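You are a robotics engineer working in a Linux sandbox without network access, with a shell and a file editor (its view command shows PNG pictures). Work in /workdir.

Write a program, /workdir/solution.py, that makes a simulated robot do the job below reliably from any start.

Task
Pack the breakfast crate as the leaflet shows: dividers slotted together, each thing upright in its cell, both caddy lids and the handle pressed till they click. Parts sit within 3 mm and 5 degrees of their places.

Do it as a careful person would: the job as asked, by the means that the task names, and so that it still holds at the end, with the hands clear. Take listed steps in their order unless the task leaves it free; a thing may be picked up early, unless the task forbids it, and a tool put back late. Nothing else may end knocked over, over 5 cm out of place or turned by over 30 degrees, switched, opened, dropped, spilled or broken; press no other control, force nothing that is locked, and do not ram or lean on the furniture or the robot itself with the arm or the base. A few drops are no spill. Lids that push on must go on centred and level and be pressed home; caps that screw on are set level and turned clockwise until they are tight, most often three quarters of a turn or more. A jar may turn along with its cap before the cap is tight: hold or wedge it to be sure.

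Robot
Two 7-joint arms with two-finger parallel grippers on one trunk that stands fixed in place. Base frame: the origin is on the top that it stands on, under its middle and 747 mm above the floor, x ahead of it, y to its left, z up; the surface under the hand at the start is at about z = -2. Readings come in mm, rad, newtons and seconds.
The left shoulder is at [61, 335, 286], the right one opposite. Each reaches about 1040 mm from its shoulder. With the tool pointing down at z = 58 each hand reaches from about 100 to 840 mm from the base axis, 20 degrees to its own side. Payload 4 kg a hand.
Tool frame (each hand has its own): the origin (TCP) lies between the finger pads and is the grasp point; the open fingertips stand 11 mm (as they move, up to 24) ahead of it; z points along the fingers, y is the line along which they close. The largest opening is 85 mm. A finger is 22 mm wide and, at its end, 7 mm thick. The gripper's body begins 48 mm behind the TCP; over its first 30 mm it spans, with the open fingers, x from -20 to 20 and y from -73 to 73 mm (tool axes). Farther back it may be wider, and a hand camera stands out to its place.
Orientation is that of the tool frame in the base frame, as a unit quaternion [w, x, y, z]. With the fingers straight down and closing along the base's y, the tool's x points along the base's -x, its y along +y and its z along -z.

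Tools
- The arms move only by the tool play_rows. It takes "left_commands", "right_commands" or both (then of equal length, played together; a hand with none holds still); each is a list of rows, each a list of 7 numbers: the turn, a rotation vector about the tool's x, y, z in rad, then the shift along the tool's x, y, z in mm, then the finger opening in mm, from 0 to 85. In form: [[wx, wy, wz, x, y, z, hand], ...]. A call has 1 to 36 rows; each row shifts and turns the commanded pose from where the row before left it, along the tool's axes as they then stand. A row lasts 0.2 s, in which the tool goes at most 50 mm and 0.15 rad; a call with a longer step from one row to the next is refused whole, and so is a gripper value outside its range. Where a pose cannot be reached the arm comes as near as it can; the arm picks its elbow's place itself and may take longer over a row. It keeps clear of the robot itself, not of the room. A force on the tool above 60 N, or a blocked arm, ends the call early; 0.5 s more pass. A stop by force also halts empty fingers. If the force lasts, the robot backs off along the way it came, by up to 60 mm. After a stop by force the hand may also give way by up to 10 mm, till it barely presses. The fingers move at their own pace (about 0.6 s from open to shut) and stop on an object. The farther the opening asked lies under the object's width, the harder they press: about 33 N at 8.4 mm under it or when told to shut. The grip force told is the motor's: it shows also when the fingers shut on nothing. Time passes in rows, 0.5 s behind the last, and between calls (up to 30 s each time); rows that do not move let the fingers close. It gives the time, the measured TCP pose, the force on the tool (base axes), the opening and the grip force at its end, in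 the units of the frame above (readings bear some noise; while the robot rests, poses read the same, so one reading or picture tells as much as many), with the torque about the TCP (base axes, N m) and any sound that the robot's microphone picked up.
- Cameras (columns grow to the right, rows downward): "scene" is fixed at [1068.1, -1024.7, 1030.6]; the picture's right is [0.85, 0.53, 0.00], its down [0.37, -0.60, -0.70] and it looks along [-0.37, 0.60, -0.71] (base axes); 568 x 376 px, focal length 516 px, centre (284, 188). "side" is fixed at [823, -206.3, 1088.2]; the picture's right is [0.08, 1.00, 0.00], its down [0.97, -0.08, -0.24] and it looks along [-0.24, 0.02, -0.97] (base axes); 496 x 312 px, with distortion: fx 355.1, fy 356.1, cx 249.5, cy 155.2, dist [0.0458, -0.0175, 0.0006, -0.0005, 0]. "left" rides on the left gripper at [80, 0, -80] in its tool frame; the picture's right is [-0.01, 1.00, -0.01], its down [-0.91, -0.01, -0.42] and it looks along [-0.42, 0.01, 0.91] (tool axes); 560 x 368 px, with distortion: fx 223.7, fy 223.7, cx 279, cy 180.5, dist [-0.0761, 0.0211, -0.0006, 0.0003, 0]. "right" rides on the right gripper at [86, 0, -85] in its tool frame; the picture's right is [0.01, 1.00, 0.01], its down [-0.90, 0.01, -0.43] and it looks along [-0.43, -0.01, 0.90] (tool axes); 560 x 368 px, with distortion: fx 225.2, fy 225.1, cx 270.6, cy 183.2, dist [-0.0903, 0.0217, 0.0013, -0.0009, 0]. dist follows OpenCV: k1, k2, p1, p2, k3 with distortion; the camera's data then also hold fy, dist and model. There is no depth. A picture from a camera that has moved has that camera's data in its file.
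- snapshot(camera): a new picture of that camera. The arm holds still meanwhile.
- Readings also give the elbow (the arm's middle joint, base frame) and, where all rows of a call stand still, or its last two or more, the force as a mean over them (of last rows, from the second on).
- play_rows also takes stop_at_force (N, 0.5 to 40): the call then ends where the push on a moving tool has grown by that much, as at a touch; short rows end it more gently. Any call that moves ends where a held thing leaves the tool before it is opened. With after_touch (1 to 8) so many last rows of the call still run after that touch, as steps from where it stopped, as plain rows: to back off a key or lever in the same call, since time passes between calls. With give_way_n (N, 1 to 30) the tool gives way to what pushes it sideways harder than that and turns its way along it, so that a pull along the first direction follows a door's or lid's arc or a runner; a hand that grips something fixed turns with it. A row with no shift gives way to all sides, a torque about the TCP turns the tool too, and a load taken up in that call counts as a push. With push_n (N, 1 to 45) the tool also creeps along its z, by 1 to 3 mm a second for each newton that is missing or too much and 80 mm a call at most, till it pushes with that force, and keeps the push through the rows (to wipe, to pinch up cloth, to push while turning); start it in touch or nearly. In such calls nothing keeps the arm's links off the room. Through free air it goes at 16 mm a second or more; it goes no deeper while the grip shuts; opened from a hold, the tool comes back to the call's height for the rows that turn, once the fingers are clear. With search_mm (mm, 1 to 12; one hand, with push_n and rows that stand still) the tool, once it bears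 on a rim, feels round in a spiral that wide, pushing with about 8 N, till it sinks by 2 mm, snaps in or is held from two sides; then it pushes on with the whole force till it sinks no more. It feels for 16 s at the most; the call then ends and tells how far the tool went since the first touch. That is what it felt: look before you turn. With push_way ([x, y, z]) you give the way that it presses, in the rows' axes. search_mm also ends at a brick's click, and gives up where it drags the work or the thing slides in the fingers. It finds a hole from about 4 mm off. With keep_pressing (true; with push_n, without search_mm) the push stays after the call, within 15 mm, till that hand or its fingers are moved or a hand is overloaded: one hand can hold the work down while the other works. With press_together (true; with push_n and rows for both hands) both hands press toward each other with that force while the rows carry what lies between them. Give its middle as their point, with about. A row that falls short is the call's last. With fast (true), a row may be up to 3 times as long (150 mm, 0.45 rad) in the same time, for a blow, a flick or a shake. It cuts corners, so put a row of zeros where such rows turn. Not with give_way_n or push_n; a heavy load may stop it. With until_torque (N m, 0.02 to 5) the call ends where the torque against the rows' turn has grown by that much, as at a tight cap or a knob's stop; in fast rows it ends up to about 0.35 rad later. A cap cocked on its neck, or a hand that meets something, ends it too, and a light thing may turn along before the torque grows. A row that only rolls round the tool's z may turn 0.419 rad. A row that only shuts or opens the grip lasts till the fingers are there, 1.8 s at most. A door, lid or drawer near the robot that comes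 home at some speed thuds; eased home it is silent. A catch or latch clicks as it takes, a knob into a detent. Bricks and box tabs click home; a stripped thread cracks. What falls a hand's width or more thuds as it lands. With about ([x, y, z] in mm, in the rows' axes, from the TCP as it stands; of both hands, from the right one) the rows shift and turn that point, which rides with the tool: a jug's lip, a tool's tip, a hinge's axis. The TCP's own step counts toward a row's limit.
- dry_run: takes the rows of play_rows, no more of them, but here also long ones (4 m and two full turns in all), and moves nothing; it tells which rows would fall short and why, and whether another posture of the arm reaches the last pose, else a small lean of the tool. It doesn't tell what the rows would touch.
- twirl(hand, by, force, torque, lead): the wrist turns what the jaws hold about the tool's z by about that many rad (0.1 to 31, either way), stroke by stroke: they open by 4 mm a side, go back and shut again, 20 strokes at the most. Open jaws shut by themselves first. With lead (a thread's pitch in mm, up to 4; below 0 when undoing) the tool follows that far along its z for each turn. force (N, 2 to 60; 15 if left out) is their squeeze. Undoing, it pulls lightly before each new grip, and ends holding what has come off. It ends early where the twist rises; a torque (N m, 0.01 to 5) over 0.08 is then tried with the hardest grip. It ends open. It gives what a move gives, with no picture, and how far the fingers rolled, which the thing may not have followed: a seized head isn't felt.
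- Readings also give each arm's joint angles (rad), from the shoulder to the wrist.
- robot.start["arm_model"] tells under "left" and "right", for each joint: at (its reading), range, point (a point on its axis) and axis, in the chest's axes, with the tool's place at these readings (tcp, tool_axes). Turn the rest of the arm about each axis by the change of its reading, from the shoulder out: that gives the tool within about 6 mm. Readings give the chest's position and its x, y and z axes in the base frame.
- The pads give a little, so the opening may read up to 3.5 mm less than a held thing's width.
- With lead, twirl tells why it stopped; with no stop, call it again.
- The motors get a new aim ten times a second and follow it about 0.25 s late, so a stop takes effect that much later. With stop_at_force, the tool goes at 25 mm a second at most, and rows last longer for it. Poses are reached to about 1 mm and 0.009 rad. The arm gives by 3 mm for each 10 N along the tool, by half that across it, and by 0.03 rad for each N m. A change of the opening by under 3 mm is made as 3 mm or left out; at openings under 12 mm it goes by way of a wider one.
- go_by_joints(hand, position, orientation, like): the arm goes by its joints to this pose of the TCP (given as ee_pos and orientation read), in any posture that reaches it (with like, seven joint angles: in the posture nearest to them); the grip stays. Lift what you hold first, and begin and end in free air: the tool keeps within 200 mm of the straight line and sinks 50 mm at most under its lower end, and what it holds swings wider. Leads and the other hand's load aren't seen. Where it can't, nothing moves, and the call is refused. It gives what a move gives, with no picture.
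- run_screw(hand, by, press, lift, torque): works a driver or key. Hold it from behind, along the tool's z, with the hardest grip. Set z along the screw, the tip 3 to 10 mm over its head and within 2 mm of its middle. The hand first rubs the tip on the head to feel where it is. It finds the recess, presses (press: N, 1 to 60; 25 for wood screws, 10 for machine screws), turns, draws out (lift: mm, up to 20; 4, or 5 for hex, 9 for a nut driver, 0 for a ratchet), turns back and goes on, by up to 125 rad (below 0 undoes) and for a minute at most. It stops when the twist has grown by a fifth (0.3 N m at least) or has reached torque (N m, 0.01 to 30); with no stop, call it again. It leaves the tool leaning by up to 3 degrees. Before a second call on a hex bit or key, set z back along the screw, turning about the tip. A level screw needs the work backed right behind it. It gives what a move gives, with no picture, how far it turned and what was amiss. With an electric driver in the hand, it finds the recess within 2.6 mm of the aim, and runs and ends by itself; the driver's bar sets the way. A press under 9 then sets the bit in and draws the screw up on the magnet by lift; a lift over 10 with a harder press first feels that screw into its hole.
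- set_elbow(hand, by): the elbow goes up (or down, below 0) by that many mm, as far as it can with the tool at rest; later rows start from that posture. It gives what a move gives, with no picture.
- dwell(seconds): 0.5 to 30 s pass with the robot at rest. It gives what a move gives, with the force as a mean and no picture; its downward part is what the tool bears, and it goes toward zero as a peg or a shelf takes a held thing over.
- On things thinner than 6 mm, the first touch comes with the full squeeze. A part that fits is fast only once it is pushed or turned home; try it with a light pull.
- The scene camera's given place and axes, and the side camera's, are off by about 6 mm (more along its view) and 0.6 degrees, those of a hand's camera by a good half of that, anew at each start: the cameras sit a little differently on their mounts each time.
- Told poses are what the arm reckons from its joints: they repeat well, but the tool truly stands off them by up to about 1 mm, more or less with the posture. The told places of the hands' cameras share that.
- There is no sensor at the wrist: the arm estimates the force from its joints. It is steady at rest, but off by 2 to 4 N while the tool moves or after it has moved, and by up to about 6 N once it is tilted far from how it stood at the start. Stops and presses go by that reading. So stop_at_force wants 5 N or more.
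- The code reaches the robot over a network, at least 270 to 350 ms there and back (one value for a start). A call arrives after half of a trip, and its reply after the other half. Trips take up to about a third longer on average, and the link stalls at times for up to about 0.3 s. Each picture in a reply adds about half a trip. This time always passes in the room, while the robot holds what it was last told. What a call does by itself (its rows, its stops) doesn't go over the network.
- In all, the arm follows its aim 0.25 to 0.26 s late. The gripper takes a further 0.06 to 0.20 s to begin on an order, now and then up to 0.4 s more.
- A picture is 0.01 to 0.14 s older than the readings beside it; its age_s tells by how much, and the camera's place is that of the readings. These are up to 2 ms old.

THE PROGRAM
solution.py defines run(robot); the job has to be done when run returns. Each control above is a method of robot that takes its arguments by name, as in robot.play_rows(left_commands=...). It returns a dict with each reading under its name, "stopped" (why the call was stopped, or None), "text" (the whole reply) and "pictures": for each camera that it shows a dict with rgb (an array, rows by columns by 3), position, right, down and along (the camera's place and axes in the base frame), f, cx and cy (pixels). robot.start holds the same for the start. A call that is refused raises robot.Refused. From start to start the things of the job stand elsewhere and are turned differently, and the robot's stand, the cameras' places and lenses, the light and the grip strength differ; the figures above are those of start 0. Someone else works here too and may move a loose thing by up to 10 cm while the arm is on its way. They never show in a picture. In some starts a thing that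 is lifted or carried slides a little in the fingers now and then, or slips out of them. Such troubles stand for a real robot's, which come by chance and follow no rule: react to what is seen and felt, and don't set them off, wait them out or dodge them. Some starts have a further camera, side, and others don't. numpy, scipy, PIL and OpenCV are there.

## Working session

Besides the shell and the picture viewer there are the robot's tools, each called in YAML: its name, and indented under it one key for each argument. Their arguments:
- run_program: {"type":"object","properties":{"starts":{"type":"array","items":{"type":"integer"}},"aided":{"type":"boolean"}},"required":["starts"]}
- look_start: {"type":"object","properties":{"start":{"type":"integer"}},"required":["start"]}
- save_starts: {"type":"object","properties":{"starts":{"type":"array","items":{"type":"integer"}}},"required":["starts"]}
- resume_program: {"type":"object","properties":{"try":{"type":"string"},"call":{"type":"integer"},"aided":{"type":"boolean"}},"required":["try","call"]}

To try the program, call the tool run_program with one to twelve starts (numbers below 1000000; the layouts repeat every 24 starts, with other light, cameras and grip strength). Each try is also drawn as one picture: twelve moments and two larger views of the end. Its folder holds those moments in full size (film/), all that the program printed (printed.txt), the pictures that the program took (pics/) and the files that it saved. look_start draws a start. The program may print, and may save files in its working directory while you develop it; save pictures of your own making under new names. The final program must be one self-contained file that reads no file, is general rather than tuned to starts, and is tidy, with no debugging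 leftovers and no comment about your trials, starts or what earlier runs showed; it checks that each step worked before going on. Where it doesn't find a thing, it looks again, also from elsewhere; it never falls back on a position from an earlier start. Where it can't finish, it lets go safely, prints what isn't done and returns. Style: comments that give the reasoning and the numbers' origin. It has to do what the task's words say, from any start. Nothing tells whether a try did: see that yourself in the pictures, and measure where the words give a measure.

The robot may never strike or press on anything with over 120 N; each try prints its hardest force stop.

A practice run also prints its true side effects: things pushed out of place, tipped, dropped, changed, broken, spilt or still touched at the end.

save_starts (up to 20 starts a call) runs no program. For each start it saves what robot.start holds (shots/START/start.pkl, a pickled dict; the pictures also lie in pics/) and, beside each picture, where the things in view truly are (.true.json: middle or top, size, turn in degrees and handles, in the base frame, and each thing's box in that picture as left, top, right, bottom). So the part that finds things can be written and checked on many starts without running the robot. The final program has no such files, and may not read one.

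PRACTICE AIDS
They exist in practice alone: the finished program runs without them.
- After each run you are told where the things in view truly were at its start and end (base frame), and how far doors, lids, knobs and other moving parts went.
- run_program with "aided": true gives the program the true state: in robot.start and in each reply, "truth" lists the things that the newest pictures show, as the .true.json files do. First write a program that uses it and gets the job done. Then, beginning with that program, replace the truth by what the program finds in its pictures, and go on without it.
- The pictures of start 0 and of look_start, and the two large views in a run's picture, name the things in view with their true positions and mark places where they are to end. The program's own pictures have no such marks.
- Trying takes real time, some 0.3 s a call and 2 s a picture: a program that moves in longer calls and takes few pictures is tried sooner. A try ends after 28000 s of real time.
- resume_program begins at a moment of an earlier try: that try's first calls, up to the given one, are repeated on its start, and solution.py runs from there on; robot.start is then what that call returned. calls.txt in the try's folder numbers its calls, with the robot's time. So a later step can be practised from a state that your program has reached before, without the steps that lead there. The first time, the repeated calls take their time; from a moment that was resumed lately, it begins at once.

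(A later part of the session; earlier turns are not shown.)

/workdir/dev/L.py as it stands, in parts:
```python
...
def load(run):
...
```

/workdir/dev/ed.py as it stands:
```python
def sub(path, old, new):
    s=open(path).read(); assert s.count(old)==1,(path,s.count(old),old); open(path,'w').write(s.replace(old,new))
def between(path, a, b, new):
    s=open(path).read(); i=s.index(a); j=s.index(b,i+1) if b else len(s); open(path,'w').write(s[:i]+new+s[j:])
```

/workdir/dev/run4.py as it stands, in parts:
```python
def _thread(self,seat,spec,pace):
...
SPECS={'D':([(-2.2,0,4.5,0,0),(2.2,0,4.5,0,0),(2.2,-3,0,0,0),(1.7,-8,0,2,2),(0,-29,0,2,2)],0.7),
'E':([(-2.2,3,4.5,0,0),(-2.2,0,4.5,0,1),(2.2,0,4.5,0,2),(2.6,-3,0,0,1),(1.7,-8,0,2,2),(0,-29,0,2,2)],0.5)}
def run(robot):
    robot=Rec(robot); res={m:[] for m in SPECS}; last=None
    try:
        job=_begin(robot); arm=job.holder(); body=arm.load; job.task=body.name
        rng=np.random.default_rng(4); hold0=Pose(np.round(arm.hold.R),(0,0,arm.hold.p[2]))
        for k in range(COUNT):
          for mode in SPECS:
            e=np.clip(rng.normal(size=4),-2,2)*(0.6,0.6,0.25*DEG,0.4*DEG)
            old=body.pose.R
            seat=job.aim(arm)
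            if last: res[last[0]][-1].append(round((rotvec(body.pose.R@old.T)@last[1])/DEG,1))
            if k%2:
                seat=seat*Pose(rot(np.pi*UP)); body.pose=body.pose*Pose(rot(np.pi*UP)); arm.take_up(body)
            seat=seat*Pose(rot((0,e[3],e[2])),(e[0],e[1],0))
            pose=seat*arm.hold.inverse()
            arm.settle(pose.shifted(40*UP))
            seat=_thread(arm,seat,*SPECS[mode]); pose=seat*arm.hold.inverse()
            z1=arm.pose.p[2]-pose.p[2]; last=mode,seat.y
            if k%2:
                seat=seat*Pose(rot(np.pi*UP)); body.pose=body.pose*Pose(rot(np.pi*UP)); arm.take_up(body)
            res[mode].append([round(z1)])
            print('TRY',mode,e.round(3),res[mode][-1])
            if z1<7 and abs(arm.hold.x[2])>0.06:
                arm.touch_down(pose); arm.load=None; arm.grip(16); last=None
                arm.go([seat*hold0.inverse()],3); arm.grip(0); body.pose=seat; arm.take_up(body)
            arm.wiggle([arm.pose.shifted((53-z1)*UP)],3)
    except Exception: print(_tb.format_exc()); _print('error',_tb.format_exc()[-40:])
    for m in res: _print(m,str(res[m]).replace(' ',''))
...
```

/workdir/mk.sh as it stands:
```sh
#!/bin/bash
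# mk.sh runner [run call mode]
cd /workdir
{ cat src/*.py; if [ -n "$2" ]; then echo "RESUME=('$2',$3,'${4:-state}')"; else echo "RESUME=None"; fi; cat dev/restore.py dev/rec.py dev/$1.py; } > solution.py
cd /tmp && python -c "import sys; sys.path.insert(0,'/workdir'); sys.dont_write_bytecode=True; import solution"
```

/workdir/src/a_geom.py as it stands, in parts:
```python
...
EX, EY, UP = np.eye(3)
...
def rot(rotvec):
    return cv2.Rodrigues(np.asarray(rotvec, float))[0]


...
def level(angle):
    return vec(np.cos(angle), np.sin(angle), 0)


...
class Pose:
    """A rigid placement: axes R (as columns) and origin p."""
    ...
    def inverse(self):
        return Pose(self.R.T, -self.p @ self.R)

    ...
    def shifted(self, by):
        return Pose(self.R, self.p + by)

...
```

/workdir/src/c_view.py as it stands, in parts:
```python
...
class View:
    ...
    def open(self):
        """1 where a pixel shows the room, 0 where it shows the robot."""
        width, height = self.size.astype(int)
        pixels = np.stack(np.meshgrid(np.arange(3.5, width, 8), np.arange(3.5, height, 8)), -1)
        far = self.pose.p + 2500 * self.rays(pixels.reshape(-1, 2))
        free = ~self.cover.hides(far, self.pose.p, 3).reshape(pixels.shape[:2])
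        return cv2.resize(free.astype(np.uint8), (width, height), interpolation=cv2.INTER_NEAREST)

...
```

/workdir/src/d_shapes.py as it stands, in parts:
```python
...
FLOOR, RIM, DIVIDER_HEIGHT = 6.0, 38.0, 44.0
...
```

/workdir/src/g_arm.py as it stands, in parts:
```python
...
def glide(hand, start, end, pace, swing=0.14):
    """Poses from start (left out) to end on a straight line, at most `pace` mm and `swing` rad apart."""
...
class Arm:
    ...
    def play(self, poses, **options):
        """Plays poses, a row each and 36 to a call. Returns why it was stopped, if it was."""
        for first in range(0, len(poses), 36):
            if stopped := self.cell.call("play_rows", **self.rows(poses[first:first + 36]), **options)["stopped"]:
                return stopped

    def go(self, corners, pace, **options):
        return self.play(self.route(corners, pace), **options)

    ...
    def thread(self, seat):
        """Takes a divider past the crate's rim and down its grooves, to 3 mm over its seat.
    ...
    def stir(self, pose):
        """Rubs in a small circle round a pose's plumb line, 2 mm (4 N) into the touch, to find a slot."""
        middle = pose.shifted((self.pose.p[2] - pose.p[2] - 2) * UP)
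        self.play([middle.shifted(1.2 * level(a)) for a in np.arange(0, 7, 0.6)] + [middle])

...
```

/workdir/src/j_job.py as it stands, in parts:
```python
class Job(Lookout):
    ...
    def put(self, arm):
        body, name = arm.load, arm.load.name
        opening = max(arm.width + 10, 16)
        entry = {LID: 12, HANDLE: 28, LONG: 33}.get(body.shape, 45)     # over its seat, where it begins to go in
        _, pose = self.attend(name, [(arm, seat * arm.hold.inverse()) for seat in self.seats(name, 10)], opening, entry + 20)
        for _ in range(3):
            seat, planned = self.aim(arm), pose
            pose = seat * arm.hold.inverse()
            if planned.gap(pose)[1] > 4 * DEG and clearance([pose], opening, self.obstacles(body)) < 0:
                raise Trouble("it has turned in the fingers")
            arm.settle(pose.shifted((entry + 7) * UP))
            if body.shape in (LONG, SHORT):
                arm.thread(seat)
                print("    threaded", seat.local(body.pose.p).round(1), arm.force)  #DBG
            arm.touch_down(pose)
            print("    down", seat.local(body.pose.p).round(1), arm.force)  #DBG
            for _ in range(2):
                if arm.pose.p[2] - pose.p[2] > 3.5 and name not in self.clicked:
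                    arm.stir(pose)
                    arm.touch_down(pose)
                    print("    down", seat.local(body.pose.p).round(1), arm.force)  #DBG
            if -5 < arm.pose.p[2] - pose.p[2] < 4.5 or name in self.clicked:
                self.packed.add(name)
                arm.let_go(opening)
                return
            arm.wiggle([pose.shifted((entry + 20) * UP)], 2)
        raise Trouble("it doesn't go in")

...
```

```bash
cd /workdir && cat src/i_job.py && cat dev/t71.py
```

```text
# ----------------------------------------------------------------------------------------------
# The job
# ----------------------------------------------------------------------------------------------

# The leaflet's steps in their order. Each part has its place in the crate's frame: x, y, z and turn.
STEPS = [
    {"long divider 1": (-30, 0, FLOOR, 90), "long divider 2": (30, 0, FLOOR, 90)},
    {"short divider 1": (0, -60, FLOOR, 0), "short divider 2": (0, 0, FLOOR, 0), "short divider 3": (0, 60, FLOOR, 0)},
    {"milk": (-60, -90, FLOOR, 0), "orange juice": (-60, -30, FLOOR, 0),
     "berry juice": (-60, 30, FLOOR, 0), "water": (-60, 90, FLOOR, 0)},
    {"tea": (0, -90, FLOOR, 0), "muesli": (0, -30, FLOOR, 0),
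     "biscuits": (0, 30, FLOOR, 0), "coffee": (0, 90, FLOOR, 0)},
    {"tea lid": (0, -90, FLOOR + LID_SEAT, 0), "coffee lid": (0, 90, FLOOR + LID_SEAT, 0)},
    {"jam": (60, -90, FLOOR, 0), "salt": (60, -30, FLOOR, 0),
     "pepper": (60, 30, FLOOR, 0), "honey": (60, 90, FLOOR, 0)},
    {"handle": (0, 0, 13, 90)}]
PLACES = {name: place for step in STEPS for name, place in step.items()}
SHAPES = {name: ROUND[name][0] if name in ROUND else {"long": LONG, "short": SHORT, "handle": HANDLE}[name.split()[0]]
          for name in PLACES}


def needed_for(name):
    """What must be done before a part: the dividers of earlier steps, a lid's caddy, and for the handle all else."""
    earlier = itertools.chain(*itertools.takewhile(lambda step: name not in step, STEPS))
    return {other for other in earlier if "divider" in other or name in (other + " lid", "handle")}


def propped(bar, place, heights):
    """A divider or the handle over its place, with either end raised by each of the heights."""
    return [bar.at(place * Pose(rot((a - b) / (2 * bar.shape.half) * EY), (0, 0, (a + b) / 2)))
            for a, b in itertools.product(heights, repeat=2)]


# Where the hands look from at first, in the crate's frame: eye, aim on the table, heading of the camera's side.
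# Each hand sees the crate at three turns of its wrist, which its calibration needs.
SURVEY = {
    "left": [((150, 0, 280), (20, 0), 0), ((-20, 30, 280), (-20, 30), 0), ((0, 230, 280), (0, 50), 90),
             ((30, 520, 330), (30, 330), 90), ((130, 400, 340), (50, 380), 0), ((110, 250, 300), (40, 250), 0),
             ((30, 150, 310), (30, 350), -90), ((0, -60, 280), (0, 40), -90)],
    "right": [((0, -520, 320), (0, -370), -90), ((0, -250, 280), (0, -70), -90), ((170, 0, 280), (40, 0), 0),
              ((200, -250, 320), (110, -250), 0), ((200, -470, 320), (110, -450), 0),
              ((-40, -420, 320), (-170, -420), 0), ((-40, -200, 320), (-170, -220), 0),
              ((-20, -10, 300), (-110, 0), 0), ((0, 60, 280), (0, -40), 90), ((0, -200, 320), (0, -380), 90)]}


class Lookout(Cell):
    """Finds and measures the parts."""

    def __init__(self, robot):
        super().__init__(robot)
        self.vouched = set()    # parts that one picture doubted and several then showed in the same place
        self.tours = 0

    def loose(self):
        held = [arm.load for arm in self.arms.values()]
        return [body for name, body in self.bodies.items() if name not in self.packed and body not in held]

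    def tour(self):
        """Both hands look over the whole table, each time from somewhat other places."""
        frame, views = self.board.pose, {}
        aside = 50 * level(2.4 * self.tours) * (self.tours > 0)
        self.tours += 1
        for hand, arm in self.arms.items():
            arm.other.park()
            views[hand] = [arm.look() for eye, aim, yaw in SURVEY[hand]
                           if arm.face(frame(eye) + aside, frame((*aim, 0)), heading(frame.x) + yaw * DEG)]
        return views

    def look_around(self, point):
        """Pictures of a spot from all sides, by the free hand that is better placed."""
        arm = min(self.arms.values(), key=lambda arm: (bool(arm.load), abs(norm(point - SHOULDER[arm.hand]) - 480)))
        arm.other.park()
        yaw, spot = heading(point - SHOULDER[arm.hand]), vec(*point[:2], self.board.pose.p[2])
        return [arm.look() for turn in vec(0, 90, 180, 270) * DEG
                if arm.face(spot + 130 * level(yaw + turn) + 290 * UP, spot, yaw + np.sin(turn))]

    def gauge(self, crate, views):
        """Calibrates the hands' cameras on a crate that is roughly known. Returns it measured; None if it isn't there."""
        if min(map(len, views.values())) < 4:
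            return None
        both = views["left"] + views["right"]
        fingers = [finger_view(views[hand], arm.camera) for hand, arm in self.arms.items()]
        for _ in range(2):
            crate = sharpen_crate(crate, both)
            calibrate(crate, both, fingers)
        # Over 0.75 of its outline lies on edges where it truly is, and about 0.5 where its rim's edges are mixed up.
        return crate if support(crate, both)[0] > 0.62 else None

    def survey(self):
        """Finds the crate, the leaflet and the parts."""
        for arm in self.arms.values():
            arm.unroll()
        # If the first pictures don't show the crate, the hands look for it over the middle of their reach.
        self.board = find_crate(list(self.first_views.values())) or Body("crate", CRATE, MID_REACH, 1.0)
        for _ in range(3):
            views = self.tour()
            both = views["left"] + views["right"]
            self.crate = self.gauge(self.board, views)
            if self.crate:
                break
            self.board = find_crate(both) or self.board
        else:
            raise Trouble("the crate isn't in sight")
        self.board = self.crate.at(self.crate.pose)
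        self.leaflet = find_leaflet(self.board, both)
        for hand in HANDS:
            set_white(self.leaflet, views[hand])
        self.find(set(PLACES) - set(ROUND), views["left"], self.board.point(20, 300, 0), 260)
        self.find(ROUND, views["right"] + views["left"][:1], self.board.point(-20, -220, 0), 470)

    def find(self, names, views, middle, reach):
        """Enters those of the named parts that are missing and that the pictures show near a point."""
        names = [name for name in PLACES if name in names and name not in self.bodies]
        for kinds in ((HANDLE,), (LONG, SHORT)):
            shapes = [SHAPES[name] for name in names if SHAPES[name] in kinds]
            for body in find_bars(shapes, self.board, views, middle, reach, self.known()) if shapes else ():
                body.name = next(name for name in names if SHAPES[name] is body.shape and name not in self.bodies)
                self.bodies[body.name] = body
        if names := [name for name in names if name in ROUND]:
            found = find_round(names, self.board, self.leaflet, views, middle, reach, self.known(), bool(self.packed))
            self.bodies.update({body.name: body for body in found})

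    def find_at_place(self, body, views):
        """Enters a lost part if it has dropped onto its place. There it may have caught at one end or at both."""
        place, others = self.place_of(body.name), self.around()
        tries = propped(body, place, range(0, 45, 11)) if body.shape.half else [body.at(place.shifted(z * UP)) for z in (0, 5, 10)]
        for guess in tries:
            shift_search(guess, views, (8, 8, 0), 1, others, guess.pose.R)
            fit(guess, views, others, (5, 3, 2, 1.5), frame=Pose(guess.pose.R, guess.middle))
        best = max(tries, key=lambda guess: evidence(guess, views, others))
        print("   at place", body.name, place.local(best.pose.p).round(1), (rotvec(place.R.T @ best.pose.R) / DEG).round(), round(rating(best, views, others), 2))  #DBG
        if rating(best, views, others) > 0.55:
            self.bodies[body.name] = best

    def doubted(self, views, point, reach):
        """The loose parts near a point that the pictures should show at their places, but don't."""
        def missed(body):
            others = self.around(body)
            seen = fit(body.at(body.pose), views, others, (3, 2), "xy")
            if 20 < support(seen, views, others)[1] and rating(seen, views, others) < .5: print("   weak", body.name, round(rating(seen, views, others), 2), np.round(support(seen, views, others, 1.3), 2))  #DBG
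            return support(seen, views, others)[1] > 20 and rating(seen, views, others) < 0.38

        return [body for body in self.loose() if norm((body.middle - point)[:2]) < reach and missed(body)]

    def search(self, name):
        """Looks for lost parts where they were last and, if the named one is still missing, everywhere."""
        while self.lost:
            point = next(iter(self.lost.values())).middle
            views = self.look_around(point)
            for body in self.doubted(views, point, 200):
                self.lose(body)
            near = [self.lost.pop(n) for n, old in list(self.lost.items()) if norm((old.middle - point)[:2]) < 200]
            for old in near:
                if norm((old.middle - self.place_of(old.name).p)[:2]) < 20:
                    self.find_at_place(old, views)
            self.find(PLACES, views, point, 300)
            for old in near:
                print("   searched", old.name, old.pose.p.round(), "->", old.name in self.bodies and (self.bodies[old.name].pose.p.round(), round(self.bodies[old.name].tilt / DEG)))  #DBG
                if old.name in self.bodies and norm(self.bodies[old.name].middle - old.middle) < 5:
                    self.vouched.add(old.name)
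        if name not in self.bodies:
            views = [view for some in self.tour().values() for view in some]
            for body in self.loose():
                if body in self.doubted(best_views(views, body.middle, 5), body.middle, 1):
                    del self.bodies[body.name]
            for y in (-300, 300):
                self.find(PLACES, views, self.board.point(-20, y, 0), 450)
        if name not in self.bodies:
            raise Trouble("it isn't in sight")

    def look_at_crate(self, arm):
        """A picture from each hand. The crate, with all in it, is put where the working arm sees it, and the other
        picture is moved to agree: that takes out the arms' own errors, and the crate's creeping under pushes."""
        views, others = [arm.look(), arm.other.look()], self.around(self.crate)
        both = fit(shift_search(self.crate.at(self.crate.pose), views, (6, 6, 0), 1.5, others), views, others, (3, 2), "xyY")
        seen = [fit(both.at(both.pose), [view], others, (1.5, 1), "xyY") for view in views]
        shares = [support(crate, [view], others)[0] for crate, view in zip(seen, views)]
        print("    anchor", arm.hand, *[self.crate.pose.local(c.pose.p).round(1) for c in seen], np.round(shares, 2))  #DBG
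        if shares[0] < 0.5:
            self.look_round_crate()
            raise Trouble("the crate isn't where it was")
        self.move_crate(seen[0].pose)
        views[1].told = seen[0].pose * seen[1].pose.inverse() * views[1].told
        return views[:1 + (shares[1] > 0.5)]

    def look_round_crate(self):
        """Pictures of the crate from all sides, in which it is found anew."""
        views, old = self.look_around(self.crate.middle), self.crate.pose
        tries, others = [self.crate.at(old)], self.around(self.crate)
        if found := find_crate(views):
            turn = wrap(2 * (heading(found.pose.x) - heading(old.x))) / 2
            tries.append(self.crate.at(Pose(rot(turn * UP) @ old.R, (*found.pose.p[:2], old.p[2]))))
        for crate in tries:
            fit(shift_search(crate, views, (8, 8, 0), 2, others), views, others, (3, 2, 1.5), "xyY")
        self.move_crate(max(tries, key=lambda crate: support(crate, views, others)[0]).pose)
        return views

    def move_crate(self, pose):
        change, self.crate.pose = pose * self.crate.pose.inverse(), pose
        for name in self.packed:
            self.bodies[name].pose = change * self.bodies[name].pose

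    def measure_load(self, arm, views):
        """Finds how a part sits in the fingers. It can only shift and turn in the plane of the pads."""
        body, pads, others, free = arm.load, backed(arm.pose, -12), self.around(arm.load), "xzP"
        if body.shape is HANDLE:        # its round bar can also roll between the pads
            pads, free = Pose(body.pose.R, body.point(0, 0, HANDLE_BAR)), "xzPR"
        before = body.pose  #DBG

        def fitted(guess):      # in the air, only a fifth of an outline meets edges by chance
            return evidence(fit(guess, views, others, (4, 2, 1, 1), free, pads), views, others, 1, 0.2)

        tries = [(1.2 * fitted(body), body.pose)]      # mostly it hasn't slid
        for turn, axis in itertools.product(range(-24, 25, 4), (pads.y, pads.x)[:len(free) - 2]):
            slid = body.at(body.pose.turned(rot(turn * DEG * axis), pads.p))
            tries.append((fitted(shift_search(slid, views, (21, 0, 21), 1.5, others, pads.R)), slid.pose))
        body.pose = max(tries, key=lambda pair: pair[0])[1]
        print("    load", pads.local((body.pose * before.inverse())(pads.p)).round(1), round((rotvec(body.pose.R @ before.R.T) @ pads.y) / DEG, 1), [np.round(support(body, [v], others), 2).tolist() for v in views], "slid" * (body.pose is not tries[0][1]), round(max([t[0] for t in tries[1:]]) / tries[0][0], 2))  #DBG
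        arm.take_up(body)

    def measure_packed(self, name, views):
        """Fits a part that stands at its height in the crate. Returns its way off its place: endless if it isn't there."""
        body, place = self.bodies[name], self.place_of(name)
        others = self.around(*self.group(name))
        if name in ROUND:
            shape = LID_ON_CADDY if body.shape is LID else body.shape
            seen = Body(name, shape, Pose(place.R, (*body.pose.p[:2], place.p[2])), body.scale)
            fit(shift_search(seen, views, (7, 7, 0), 1, others), views, others, (2, 1, 1), "xy")
        else:       # a divider or the handle may stand proud at either end
            tries = propped(body, place, (0, 2.5, 5, 7.5, RIM - FLOOR))
            seen = max((fit(guess, views, others, (2, 1), "y", place) for guess in tries),
                       key=lambda guess: evidence(guess, views, others, 1, 0.2))
        print("    packed", name, place.local(seen.pose.p).round(1), round(seen.tilt / DEG, 1), [np.round(support(seen, [v], others, 1.3), 2).tolist() for v in views], round(rating(seen, views, others), 2))  #DBG
        if support(seen, views, others, 1.3)[0] < 0.45:
            return np.inf
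        for part in self.group(name):
            part.pose = self.place_of(part.name).shifted((seen.pose.p - place.p) * (name in ROUND))
        return max(norm(seen.point(x, 0, 0) - body.at(place).point(x, 0, 0)) for x in (-body.shape.half, body.shape.half))

    def group(self, name):
        """A part, and with a lid its caddy."""
        return [self.bodies[part] for part in {name, name.removesuffix(" lid")}]

    def place_of(self, name):
        x, y, z, turn = PLACES[name]
        return Pose(self.crate.pose.R @ rot(turn * DEG * UP), self.crate.point(x, y, z))
# recover a load from a displaced guess
from L import *
import re,builtins
print=lambda *a,**k:None
rng=np.random.default_rng(0); E={}
for run in sorted(os.path.basename(p) for g in sys.argv[2:] for p in glob.glob('/workdir/runs/'+g)):
    P=Past(run)
    for l in open(f'/workdir/runs/{run}/log.txt'):
        m=re.match(r'(\d+) +load ',l)
        if not m or 'slid' in l: continue
        n=int(m[1]); j=P.at(n); arm=j.holder()
        if not arm or not re.search(sys.argv[1],arm.load.name): continue
        V=[P.view(n-1),P.view(n)]; it=iter(V); j.snapshot=lambda c:next(it)
        if by_top(arm.hold):
            try: V=j.look_at_crate(arm)
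            except Exception: continue
        b=arm.load; true=b.pose; pads=backed(arm.pose,-12)
        for k in range(2):
            b.pose=true.turned(rot(rng.uniform(-10,10)*DEG*pads.y),pads.p).shifted(pads.R@(rng.uniform(-5,5),0,rng.uniform(-8,8))) if k else true
            j.measure_load(arm,V)
            d=pads.local((b.pose*true.inverse())(pads.p)); a=rotvec(b.pose.R@true.R.T)@pads.y/DEG
            key=(b.name.split()[0] if b.name not in ROUND else 'round',k)
            E.setdefault(key,[]).append(norm(d))
            if norm(d)>1.5 or abs(a)>1.5: builtins.print(run,n,b.name,k,d.round(1),round(a,1))
for k,v in sorted(E.items()): builtins.print(k,len(v),np.percentile(v,[50,90]).round(2),(np.array(v)>1.5).sum())
```

```bash
cd /workdir && PYTHONPATH=dev python - <<'EOF'
from ed import *
between('src/g_arm.py','    def thread(self, seat):','    def stir(self, pose):','''    def thread(self, seat):
        """Takes a divider past the crate's rim and down its grooves, to 3 mm over its seat.

        It has only 0.6 mm of play at each end, less than the cameras tell. So one end dips in well inside its wall
        and works its way up to it; then the other end is sure to be clear of the rim. A groove's mouth is 5 mm wide,
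        so the divider sways only a little while an end enters, and is wiggled in full once both are in.
        """
        def tool(along, height, dip):
            tilt = rot(dip / self.load.shape.half * EY)
            return seat * Pose(tilt, (along, 0, (RIM - FLOOR + height) * self.load.scale)) * self.hold.inverse()

        self.go([tool(-2.2, 7, 4.5)], 3)
        start, poses = self.pose, []
        for corner, sway in (((-2.2, 3, 4.5), (0, 0)), ((-2.2, 0, 4.5), (0, 1)), ((2.2, 0, 4.5), (0, 2)),
                             ((2.6, -3, 0), (0, 1)), ((1.7, -8, 0), (2, 2)), ((0, -29, 0), (2, 2))):
            for pose in glide(self.hand, start, tool(*corner), 0.5):
                poses.append(pose.shifted(seat.R @ ((*sway, 0) * level(len(poses) * np.pi / 2))))
            start = tool(*corner)
        self.play(poses + [start], stop_at_force=12)

''')
EOF
sed -n '/def thread/,/def rise/p' src/g_arm.py; cat dev/ed.py; cat dev/run1.py; cat dev/restore.py | head -60
```

```text
    def thread(self, seat):
        """Takes a divider past the crate's rim and down its grooves, to 3 mm over its seat.

        It has only 0.6 mm of play at each end, less than the cameras tell. So one end dips in well inside its wall
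        and works its way up to it; then the other end is sure to be clear of the rim. A groove's mouth is 5 mm wide,
        so the divider sways only a little while an end enters, and is wiggled in full once both are in.
        """
        def tool(along, height, dip):
            tilt = rot(dip / self.load.shape.half * EY)
            return seat * Pose(tilt, (along, 0, (RIM - FLOOR + height) * self.load.scale)) * self.hold.inverse()

        self.go([tool(-2.2, 7, 4.5)], 3)
        start, poses = self.pose, []
        for corner, sway in (((-2.2, 3, 4.5), (0, 0)), ((-2.2, 0, 4.5), (0, 1)), ((2.2, 0, 4.5), (0, 2)),
                             ((2.6, -3, 0), (0, 1)), ((1.7, -8, 0), (2, 2)), ((0, -29, 0), (2, 2))):
            for pose in glide(self.hand, start, tool(*corner), 0.5):
                poses.append(pose.shifted(seat.R @ ((*sway, 0) * level(len(poses) * np.pi / 2))))
            start = tool(*corner)
        self.play(poses + [start], stop_at_force=12)

    def stir(self, pose):
        """Rubs in a small circle round a pose's plumb line, 2 mm (4 N) into the touch, to find a slot."""
        middle = pose.shifted((self.pose.p[2] - pose.p[2] - 2) * UP)
        self.play([middle.shifted(1.2 * level(a)) for a in np.arange(0, 7, 0.6)] + [middle])

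    def rise(self, height, pace=15):
def sub(path, old, new):
    s=open(path).read(); assert s.count(old)==1,(path,s.count(old),old); open(path,'w').write(s.replace(old,new))
def between(path, a, b, new):
    s=open(path).read(); i=s.index(a); j=s.index(b,i+1) if b else len(s); open(path,'w').write(s[:i]+new+s[j:])
def run(robot):
    robot=Rec(robot)
    try:
        job=_begin(robot)
        print({n:(job.crate.pose.local(b.pose.p)[:2].round().tolist(),round(b.tilt/DEG)) for n,b in job.bodies.items() if b.tilt>.2})
        job.pack()
        job.clear_hands()
        _print('undone',[n for n in PLACES if n not in job.done][:4])
        print('CRATE',job.crate.pose.p,heading(job.crate.pose.x)/DEG,job.crate.scale)
    except Exception: print(_tb.format_exc()); _print('error')
    print('real',_tm.time()-robot.t0,robot.inside)
def states(run):
    import pickle,glob
    f=open(glob.glob(f'/workdir/runs/{run}/state.pkl')[-1],'rb'); out={}
    while True:
        try: n,s=pickle.load(f); out[n]=s
        except Exception: return out
def restore(job,s):
    B=lambda t: t and Body(t[0],globals()[t[1]],Pose(t[2],t[3]),t[4])
    job.crate,job.leaflet=B(s['crate']),B(s['leaflet']); job.bodies={n:B(t) for n,t in s['bodies'].items()}; job.done=set(s['done'])
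    job.board=B(s.get('board') or s['crate']); job.lost={n:B(t) for n,t in s.get('lost',{}).items()}; job.tours=1
    for k,v in s.get('sets',{}).items(): setattr(job,k,set(v))
    for h,(R,p,w) in s['mounts'].items():
        if h in job.mounts: job.mounts[h].error=Pose(R,p); job.mounts[h].white=w
    for h,(o,l) in s['arms'].items():
        job.arms[h].opening=o; job.arms[h].load=None
        if l: job.arms[h].take_up(job.bodies[l])
```

```bash
cd /workdir && cat src/c_view.py
```

```text
# ----------------------------------------------------------------------------------------------
# Pictures, and the fitting of a known shape to the edges in them
# ----------------------------------------------------------------------------------------------

CLEAR_EDGE = 0.05       # a slope of the tones (per pixel) that is surely an edge: five times the grain


def tones_of(rgb):
    """Brightness and two colour differences, on a log scale so that shade changes them little."""
    # The offset of 25 grey levels keeps the grain of dark parts small. Colour counts about twice as
    # much as brightness, since shadows and wood grain have next to none.
    mix = np.array([[1 / 3, 1 / 3, 1 / 3], [1.2, -1.2, 0], [0.5, 0.5, -1.0]], np.float32)
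    return np.log(np.asarray(rgb, np.float32) + 25) @ mix.T


def orientations(tones):
    """Edges as strength (0 to 1) times cosine and sine of twice their normal's angle from the first axis."""
    gx, gy = np.gradient(tones, axis=(0, 1))
    field = np.stack([(gx * gx - gy * gy).sum(-1), 2 * (gx * gy).sum(-1)], -1)
    return field / (norm(field)[..., None] + CLEAR_EDGE ** 2)


class Mount:
    """How a camera truly sits against its told place: a small pose in the camera's own axes."""

    def __init__(self):
        self.error, self.white = Pose(), np.ones(3)


class View:
    """One picture with its camera. `cover` holds those parts of the robot that may be in the way."""

    def __init__(self, picture, mount, cover):
        self.mount = mount
        self.told = Pose(np.array([picture["right"], picture["down"], picture["along"]], float).T,
                         picture["position"])
        self.cover = cover.only(cover.distances(self.told.p[None])[:, 0] > 25)      # but for its own housing
        self.focal = vec(picture["f"], picture.get("fy", picture["f"]))
        self.centre = vec(picture["cx"], picture["cy"]) - 0.5
        self.lens = np.array(picture.get("dist", np.zeros(5)), float)
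        self.rgb = np.asarray(picture["rgb"], np.uint8)
        self.size = vec(*self.rgb.shape[1::-1])

    @property
    def pose(self):
        return self.told * self.mount.error

    def smooth(self):
        return cv2.GaussianBlur(self.rgb.astype(np.float32), (0, 0), 0.6)

    def field(self):
        return orientations(tones_of(self.smooth))

    def open(self):
        """1 where a pixel shows the room, 0 where it shows the robot."""
        width, height = self.size.astype(int)
        pixels = np.stack(np.meshgrid(np.arange(3.5, width, 8), np.arange(3.5, height, 8)), -1)
        far = self.pose.p + 2500 * self.rays(pixels.reshape(-1, 2))
        free = ~self.cover.hides(far, self.pose.p, 3).reshape(pixels.shape[:2])
        return cv2.resize(free.astype(np.uint8), (width, height), interpolation=cv2.INTER_NEAREST)

    def rays(self, pixels):
        matrix = np.array([[self.focal[0], 0, self.centre[0]], [0, self.focal[1], self.centre[1]], [0, 0, 1]])
        flat = cv2.undistortPoints(np.array(pixels, float)[:, None], matrix, self.lens)[:, 0]
        return unit(np.column_stack([flat, np.ones(len(flat))])) @ self.pose.R.T

    def project(self, points):
        """Pixels of the points, and whether they lie in the picture."""
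        q = self.pose.local(points)
        depth = np.maximum(q[..., 2], 1)
        x, y = q[..., 0] / depth, q[..., 1] / depth
        k1, k2, p1, p2, k3 = self.lens
        r = np.minimum(x * x + y * y, 4)
        radial = 1 + r * (k1 + r * (k2 + r * k3)) + 2 * (p1 * y + p2 * x)
        u = (x * radial + p2 * r) * self.focal[0] + self.centre[0]
        v = (y * radial + p1 * r) * self.focal[1] + self.centre[1]
        inside = (depth > 15) & (r < 4) & (u > 3) & (u < self.size[0] - 4) & (v > 3) & (v < self.size[1] - 4)
        return np.stack([u, v], -1), inside

    def sees(self, points, others=None):
        seen = self.project(points)[1]
        seen[seen] = ~self.cover.hides(points[seen], self.pose.p, 2.5)
        if others is not None:
            seen[seen] = ~others.hides(points[seen], self.pose.p, -0.5)
        return seen

    def sample(self, pixels, image=None):
        """The picture at a table of pixels. OpenCV takes tables of 1 to 32767 rows."""
        if not pixels.size:
            return np.zeros(pixels.shape[:2] + (3,))
        return np.concatenate([cv2.remap(self.smooth if image is None else image, np.float32(pixels[k:k + 30000]), None,
                                         cv2.INTER_LINEAR, borderMode=cv2.BORDER_REPLICATE)
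                               for k in range(0, len(pixels), 30000)])


class Edges:
    """The edges that one view shows within `reach` mm of the outline of a body."""

    def __init__(self, body, view, others, reach):
        points, tangents, lighter = body.outline(view.pose.p)
        seen = view.sees(points, others)
        self.view, self.points, self.count = view, points[seen], int(seen.sum())
        if not self.count:
            return
        nearby = view.project(self.points[:, None] + 0.1 * np.eye(4, 3))[0]
        self.pixels, flow = nearby[:, 3], (nearby[:, :3] - nearby[:, 3:]) / 0.1
        along = unit((flow * tangents[seen, :, None]).sum(1))
        across = along[:, ::-1] * (1, -1)
        self.gain = (flow * across[:, None]).sum(-1)       # pixels across the edge for each mm moved
        limit = np.clip(reach * norm(self.gain), 2, 24)[:, None]
        steps = np.arange(-np.ceil(limit.max()) - 1.5, np.ceil(limit.max()) + 1.6, 0.5)
        line = self.pixels[:, None] + steps[:, None] * across[:, None]
        before, on, after = (view.sample(line + k * along[:, None]) for k in (-1.2, 0, 1.2))
        profile = (before + on + after) / 3
        # An edge lies where the plain grey levels are steepest; the log scale would pull it to the dark side.
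        slope = norm(profile[:, 2:] - profile[:, :-2])
        left, mid, right = slope[:, :-2], slope[:, 1:-1], slope[:, 2:]
        offset = steps[2:-2] + 0.25 * (right - left) / np.maximum(2 * mid - left - right, 1e-6)
        peak = (mid >= left) & (mid > right) & (np.abs(offset) <= limit)
        # What changes along the outline as well is texture or another thing's edge, not this one's.
        tones = tones_of(profile)
        rise = tones[:, 3:-1] - tones[:, 1:-3]
        drift = norm(tones_of(after) - tones_of(before))[:, 2:-2] / 2.4
        contrast = np.where(peak, np.maximum(norm(rise) - 1.5 * drift, 0), 0)
        strength = contrast ** 2 / (contrast ** 2 + (CLEAR_EDGE / 2) ** 2)
        strength[rise[..., 0] * (self.gain * lighter[seen]).sum(1)[:, None] < 0] *= 0.2
        best = (strength * contrast ** 0.3 * (1 - 0.6 * np.minimum((offset / limit) ** 2, 1))).argmax(1)
        rows = np.arange(self.count)
        self.strength = strength[rows, best]
        self.offset = np.where(self.strength > 0, offset[rows, best], 0)


def robust_step(design, offsets, strength, prior_design, prior_offsets, width):
    """Least squares in which offsets far beyond `width` pixels lose their say."""
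    step = np.zeros(design.shape[1])
    for spread in (3 * width, 2 * width, width, width, width):
        weight = strength / (1 + ((offsets - design @ step) / spread) ** 2) ** 2
        step = np.linalg.solve((design.T * weight) @ design + prior_design.T @ prior_design,
                               (design.T * weight) @ offsets + prior_design.T @ prior_offsets)
    return step


def fit(body, views, others=None, reaches=(6, 3, 1.5), free="xyzRPY", frame=None):
    """Moves a body onto its edges. `free`: shifts x y z, turns R P Y about these axes, s for size.

    The axes are those of `frame`, or the base's at the body's middle.
    """
    columns = ["xyzRPYs".index(letter) for letter in free]
    damping = np.diag(vec(0.3, 0.3, 0.3, 12, 12, 12, 60)[columns])
    for reach in reaches:
        found = [e for e in (Edges(body, view, others, reach) for view in views) if e.count]
        if not found:
            break
        views = [e.view for e in found]
        points, gain, offset, strength = (np.concatenate([getattr(e, key) for e in found])
                                          for key in ("points", "gain", "offset", "strength"))
        axes = frame or Pose(p=body.middle)
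        design = np.column_stack([gain @ axes.R, cross(points - axes.p, gain) @ axes.R,
                                  (gain * (points - body.pose.p)).sum(1)])
        step = np.zeros(7)
        step[columns] = robust_step(design[:, columns], offset, strength, damping, np.zeros(len(columns)),
                                    np.maximum(0.4 * reach * norm(gain), 0.9))
        body.pose = body.pose.turned(rot(axes.R @ step[3:6]), axes.p).shifted(axes.R @ step[:3])
        body.scale *= 1 + step[6]
    return body


def support(body, views, others=None, within=1.0):
    """The share of a body's visible outline that lies on an edge, and how many points were visible."""
    hits = count = 0
    for view in views:
        edges = Edges(body, view, others, 1.5 * within)
        if edges.count:
            width = np.maximum(within * norm(edges.gain), 1.0)
            hits += (edges.strength * np.exp(-0.5 * (edges.offset / width) ** 4)).sum()
            count += edges.count
    return hits / max(count, 1), count


def evidence(body, views, others, within=1.3, chance=0.4):
    """How many more points of a body's outline lie on edges than the share that does so by chance."""
    share, count = support(body, views, others, within)
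    return (share - chance) * count


def edge_votes(view, points, tangents):
    """For points (tries by outline points): how well an edge runs along the tangents there, -1 to 1."""
    pixels, inside = view.project(points)
    middle = points[len(points) // 2]
    du, dv = unit(view.project(middle + 0.1 * tangents)[0] - view.project(middle)[0]).T
    field = view.sample(pixels, view.field)
    return (field[..., 0] * (du * du - dv * dv) - field[..., 1] * (2 * du * dv)) * inside


def shift_search(body, views, reach, pitch, others=None, axes=np.eye(3)):
    """Tries a body at all shifts within `reach` along the three axes and leaves it at the best."""
    counts = itertools.product(*(range(-int(r / pitch), int(r / pitch) + 1) for r in reach))
    shifts = pitch * np.array(list(counts)) @ axes.T
    score = -1e-6 * norm(shifts)
    for view in views:
        points, tangents, _ = body.outline(view.pose.p)
        seen = np.flatnonzero(view.sees(points, others))[::1 + len(points) // 80]
        if len(seen):
            score += np.maximum(edge_votes(view, points[seen] + shifts[:, None], tangents[seen]), 0).sum(1)
    body.pose = body.pose.shifted(shifts[score.argmax()])
    return body


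def finger_view(views, camera):
    """The mean of one hand's pictures, in its tool frame: the open fingers stay sharp, the room blurs.

    The camera's mount is shifted so that the pads lie where they are known to be.
    """
    last = views[-1]
    picture = dict(rgb=np.mean([view.rgb for view in views], 0), position=camera.p, right=camera.x, down=camera.y,
                   along=camera.z, f=last.focal[0], fy=last.focal[1], cx=last.centre[0] + 0.5,
                   cy=last.centre[1] + 0.5, dist=last.lens)
    view = View(picture, last.mount, Solids.join([]))
    view.mount.error = Pose()
    pads = shift_search(Body("pads", PADS, Pose(), 1.0), [view], (13, 13, 13), 1.3)
    fit(pads, [view], reaches=(1.5, 1), free="xyz")
    view.mount.error = Pose(p=-pads.pose.p @ camera.R)
    return view


def calibrate(crate, views, finger_views, reaches=(3, 2, 1.5, 1.5)):
    """Fits the crate and the cameras' mounts together.

    The fingers tell where a camera sits. An error in its aim turns with the wrist while the crate
    stays, so pictures from several turns of the wrist tell that. The priors are the told 3.5 mm and
    0.35 degrees, taken three times as firmly because neighbouring edge points err together.
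    """
    mounts = [view.mount for view in finger_views]
    pads = Body("pads", PADS, Pose(), 1.0)
    firmness = 3 / vec(3.5, 3.5, 3.5, *[0.35 * DEG] * 3)
    prior = np.diag(np.concatenate([vec(0.1, 0.1, 0.1, 5, 30)] + [firmness] * len(mounts)))
    for reach in reaches:
        found = [Edges(crate, view, None, reach) for view in views] + [Edges(pads, v, None, 1) for v in finger_views]
        found = [e for e in found if e.count]
        blocks = []
        for e in found:
            camera, arm = e.view.pose, e.points - crate.pose.p
            block = np.zeros((e.count, len(prior)))
            if e.view not in finger_views:
                block[:, :5] = np.column_stack([e.gain, cross(arm, e.gain)[:, 2], (e.gain * arm).sum(1)])
            first = 5 + 6 * mounts.index(e.view.mount)
            block[:, first:first + 3] = -e.gain @ camera.R
            block[:, first + 3:first + 6] = -cross(e.points - camera.p, e.gain) @ camera.R
            blocks.append(block)
        now = np.concatenate([np.zeros(5)] + [np.r_[m.error.p, rotvec(m.error.R)] for m in mounts])
        step = robust_step(np.concatenate(blocks), np.concatenate([e.offset for e in found]),
                           np.concatenate([e.strength for e in found]), prior, -prior @ now, max(0.4 * reach, 0.9))
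        crate.pose = crate.pose.turned(rot(step[3] * UP), crate.pose.p).shifted(step[:3])
        crate.scale *= 1 + step[4]
        for mount, change in zip(mounts, step[5:].reshape(-1, 6)):
            mount.error = mount.error * Pose(rot(change[3:]), change[:3])
```

```bash
cd /workdir && for d in runs/01[789]_* runs/025_*; do awk -v d=$(basename $d) '/^[0-9]+ [a-z]/ && !/^[0-9]+  /{name=$2" "$3} / load .*slid/{print d, name, $0}' $d/log.txt; done | cut -c1-150 | head -70
```

```text
017_start112 long divider 112     load [ 0.8 -0.  -2.9] 0.2 [[0.89, 35.0], [0.77, 83.0]] slid 1.12
017_start112 handle 1153.1 719     load [ 3.6  0.  -0.8] 0.1 [[0.82, 41.0], [0.88, 139.0]] slid 1.11
017_start113 long divider 82     load [-0.4 -0.   1.4] 8.9 [[0.9, 33.0], [0.66, 101.0]] slid 2.2
017_start113 short divider 208     load [-0.6  0.   1.9] -1.1 [[0.55, 39.0], [0.53, 67.0]] slid 1.95
017_start113 handle 1108.9 714     load [ 3.1 -0.   0.1] 0.1 [[0.6, 40.0], [0.86, 114.0]] slid 1.11
017_start114 long divider 113     load [ 0.4 -0.   2.3] 3.8 [[0.73, 40.0], [0.72, 79.0]] slid 1.09
017_start114 coffee lid 480     load [ 3.1  0.  -0.8] -9.6 [[0.66, 18.0], [0.79, 18.0]] slid 1.07
017_start118 coffee lid 487     load [ 1.4 -0.  -0. ] -0.4 [[0.76, 32.0], [0.49, 15.0]] slid 1.1
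017_start118 salt 899.3 545     load [-0.5  0.  -1.3] 2.5 [[0.74, 45.0], [0.82, 75.0]] slid 1.07
017_start119 handle 1013.3 613     load [ 2.9 -0.1 -1. ] -0.4 [[0.72, 46.0], [0.9, 123.0]] slid 1.11
018_start120 handle 973.0 609     load [ 5.2  0.  -0.2] 0.2 [[0.5, 48.0], [0.88, 148.0]] slid 1.11
018_start123 long divider 85     load [-0.7  0.  -0. ] -8.4 [[0.69, 46.0], [0.79, 85.0]] slid 2.23
018_start125 long divider 91     load [-0.8  0.   3.1] -0.1 [[0.13, 41.0], [0.8, 94.0]] slid 1.18
018_start125 long divider 101     load [ 1.7  0.  -0.3] -8.2 [[0.58, 43.0], [0.71, 91.0]] slid 2.79
018_start125 long divider 127     load [-1.6  0.  -3.9] 0.6 [[0.92, 51.0], [0.81, 80.0]] slid 1.09
018_start125 short divider 199     load [-0.1 -0.   2.4] -0.3 [[0.79, 31.0], [0.76, 68.0]] slid 1.03
018_start125 handle 1085.1 657     load [3.1 0.4 3.4] 0.6 [[0.84, 78.0], [0.7, 123.0]] slid 1.09
019_start128 water 519.4 325     load [0.  0.  9.1] -1.6 [[0.61, 51.0], [0.81, 52.0]] slid 1.96
019_start132 handle 1285.8 781     load [ 1.2  0.3 -0.5] -0.5 [[0.7, 65.0], [0.93, 97.0]] slid 1.49
019_start133 long divider 114     load [ 0.6  0.  -3.6] 0.0 [[0.76, 44.0], [0.82, 77.0]] slid 1.01
019_start133 short divider 148     load [-0.9 -0.  -0.3] -4.0 [[0.54, 40.0], [0.71, 61.0]] slid 1.05
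025_start135 long divider 124     load [-1.2 -0.   0. ] 5.7 [[0.81, 34.0], [0.81, 85.0]] slid 1.68
025_start141 handle 1116.5 661     load [-2.6 -0.1 -2.3] 0.4 [[0.59, 48.0], [0.91, 144.0]] slid 1.03
025_start143 handle 1015.1 649     load [-4.1  0.  -0.4] 0.3 [[0.88, 36.0], [0.92, 109.0]] slid 1.06
025_start144 tea lid 467     load [ 0.4  0.  -0.9] -0.7 [[0.79, 30.0], [0.82, 16.0]] slid 1.02
```

```bash
cd /workdir && PYTHONPATH=dev python - <<'EOF'
from ed import *
sub('src/i_job.py',"(21, 0, 21), 1.5","(9, 0, 21), 1.5")
EOF
cat dev/L.py | head -30; cd dev && (time OMP_NUM_THREADS=1 python t71.py 'divider|handle' '019*' '025*' | grep -v "^  " | tail -30)
```

```text
import glob,sys,pickle,json,time,os
sys.path[:0]=['/workdir','/workdir/dev']
for f in sorted(glob.glob('/workdir/src/*.py')): exec(compile(open(f).read(),f,'exec'))
from mont import mont
from tr import truth
np.set_printoptions(precision=2,suppress=True,linewidth=170)
def rectv(v,o,ex,ey,xr,yr,sc,grid=10,gain=1):
    xs=np.arange(xr[0],xr[1],1/sc); ys=np.arange(yr[0],yr[1],1/sc)
    P=np.array(o)+xs[None,:,None]*np.array(ex)+ys[:,None,None]*np.array(ey)
    uv=v.project(P)[0].astype('f')
    im=cv2.remap(v.rgb[...,::-1].copy(),uv[...,0],uv[...,1],cv2.INTER_CUBIC)
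    im=(255*(im/255.)**(1/gain)).astype(np.uint8)
    if grid:
        for x in range(int(np.ceil(xr[0]/grid))*grid,xr[1],grid):
            for y in range(int(np.ceil(yr[0]/grid))*grid,yr[1],grid):
                cv2.circle(im,(int((x-xr[0])*sc),int((y-yr[0])*sc)),2 if x%(5*grid)==0 and y%(5*grid)==0 else 1,(0,0,255) if x==0 or y==0 else (0,255,0),-1)
    return im
def overlay(v,bodies,sc=2,gain=1.3,others=None,names=False):
    im=cv2.resize((255*(v.rgb[...,::-1]/255.)**(1/gain)).astype(np.uint8),None,fx=sc,fy=sc,interpolation=cv2.INTER_CUBIC)
    for b in bodies:
        e=Edges(b,v,others(b) if others else None,1.5)
        if not e.count: continue
        for p,o,s in zip(e.pixels,e.offset,e.strength):
            cv2.circle(im,tuple((((p+.5)*sc-.5)*8).astype(int)),7,(0,255,0) if s>.5 and abs(o)<1.2 else (0,0,255),-1,cv2.LINE_AA,3)
        if names: cv2.putText(im,b.name,tuple((e.pixels.mean(0)*sc).astype(int)),0,.45,(0,255,255),1,cv2.LINE_AA)
    return im
def records(run):
    f=open(glob.glob(f'/workdir/runs/{run}/rec.pkl')[-1],'rb'); out=[]
    while True:
        try: out.append(pickle.load(f))
019_start130 143 short divider 1 1 [-1.3  0.   1.3] 1.1
019_start130 761 handle 1 [-4.8  0.   0.1] -0.1
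019_start132 188 short divider 1 1 [0.2 0.  1.7] -1.3
019_start132 214 short divider 2 1 [0.5 0.  1.9] -1.1
019_start132 236 short divider 3 1 [ 0.3 -0.   1.5] -1.3
019_start133 138 short divider 1 1 [-1.6  0.  -0. ] -0.1
025_start136 166 short divider 1 1 [0.1 0.  0.3] 1.6
025_start136 827 handle 1 [-2.  -0.1  2.6] 2.1
025_start137 116 long divider 2 1 [-1.6 -0.   0. ] 0.0
025_start138 141 short divider 1 1 [0.2 0.  1.6] 1.6
025_start138 165 short divider 2 1 [0.1 0.  1.8] 1.5
025_start141 161 short divider 2 1 [-0.   0.   2.1] -1.7
025_start141 184 short divider 3 1 [-0.1 -0.  -0.9] -1.7
025_start142 185 short divider 3 1 [-2.1 -0.  -0.2] -0.0
('handle', 0) 12 [0.02 0.08] 0
('handle', 1) 12 [0.32 3.12] 2
('long', 0) 33 [0.01 0.06] 0
('long', 1) 33 [0.03 0.4 ] 1
('short', 0) 52 [0.01 0.04] 0
('short', 1) 52 [0.04 1.66] 9
real	1m1.694s
user	0m58.686s
sys	0m2.520s
```

```bash
cd /workdir && cp dev/run4.py dev/run4_old.py && python - <<'EOF'
s=open('dev/run4.py').read()
s=s[s.index('def run(robot):'):]
s="SPECS={'E':0}\n"+s.replace("seat=_thread(arm,seat,*SPECS[mode]); pose=seat*arm.hold.inverse()","arm.thread(seat)")
open('dev/run4.py','w').write(s)
EOF
./mk.sh run4 025_start135 150 state
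```

```text
(no output)
```

resume_program:
  try: "runs/025_start135"
  call: 150

```text
start 135: the program ran to its end; ended at 944 s after 191 calls; force stops 0; side effects: bc short0 is still touched; picture: runs/033_start135/film.png
truly, at the start (base frame, mm): long divider middle [695.0, 288.0, 23.0], turned -34.0 degrees; long divider middle [715.0, 318.0, 23.0], turned -34.0 degrees; short divider middle [635.0, 200.0, 23.0], turned -34.0 degrees; short divider middle [655.0, 229.0, 23.0], turned -34.0 degrees; short divider middle [687.0, 266.0, 23.0], turned -32.0 degrees; milk bottle middle [92.0, -150.0, 13.0], turned -127.0 degrees; orange juice bottle middle [273.0, -226.0, 59.0], turned -19.0 degrees; berry juice bottle middle [253.0, 44.0, 40.0], turned -106.0 degrees; water bottle middle [351.0, -162.0, 59.0], turned -78.0 degrees; tea caddy middle [406.0, -317.0, 40.0], turned -93.0 degrees; muesli tube middle [282.0, -170.0, 47.0], turned 63.0 degrees; biscuit tube middle [292.0, -87.0, 47.0], turned 173.0 degrees; coffee caddy middle [433.0, -123.0, 40.0], turned -86.0 degrees; jam jar middle [312.0, -289.0, 34.0], turned 142.0 degrees; salt shaker middle [385.0, -213.0, 37.0], turned 177.0 degrees; pepper shaker middle [477.0, -231.0, 37.0], turned 107.0 degrees
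truly, at the end (base frame, mm): long divider middle [489.0, 96.0, 29.0], turned 47.0 degrees; long divider middle [535.0, 54.0, 29.0], turned 47.0 degrees; short divider middle [471.0, 30.0, 83.0], turned -43.0 degrees; short divider middle [655.0, 229.0, 23.0], turned -34.0 degrees; short divider middle [688.0, 266.0, 23.0], turned -32.0 degrees; milk bottle middle [92.0, -150.0, 13.0], turned -127.0 degrees; orange juice bottle middle [274.0, -226.0, 59.0], turned -19.0 degrees; berry juice bottle middle [253.0, 44.0, 40.0], turned -106.0 degrees; water bottle middle [351.0, -161.0, 59.0], turned -78.0 degrees; tea caddy middle [407.0, -317.0, 40.0], turned -93.0 degrees; muesli tube middle [282.0, -170.0, 47.0], turned 63.0 degrees; biscuit tube middle [292.0, -87.0, 47.0], turned 173.0 degrees; coffee caddy middle [433.0, -123.0, 40.0], turned -86.0 degrees; jam jar middle [312.0, -289.0, 34.0], turned 142.0 degrees; salt shaker middle [385.0, -213.0, 37.0], turned 177.0 degrees; pepper shaker middle [477.0, -230.0, 37.0], turned 107.0 degrees
E [[25,-5.0],[2,-0.4],[2,0.0],[3,-0.5],[2,0.0],[3,-0.2],[2,0.1],[3,-0.1],[2,0.3],[3,-0.0],[3,1.1],[3,-0.0],[3,0.3],[3,-0.2],[3,0.4],[3,0.1],[2,0.0],[3,0.1],[3,0.0],[3,-0.1],[3,-0.2],[2,-0.1],[2,-0.6],[2]]
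```

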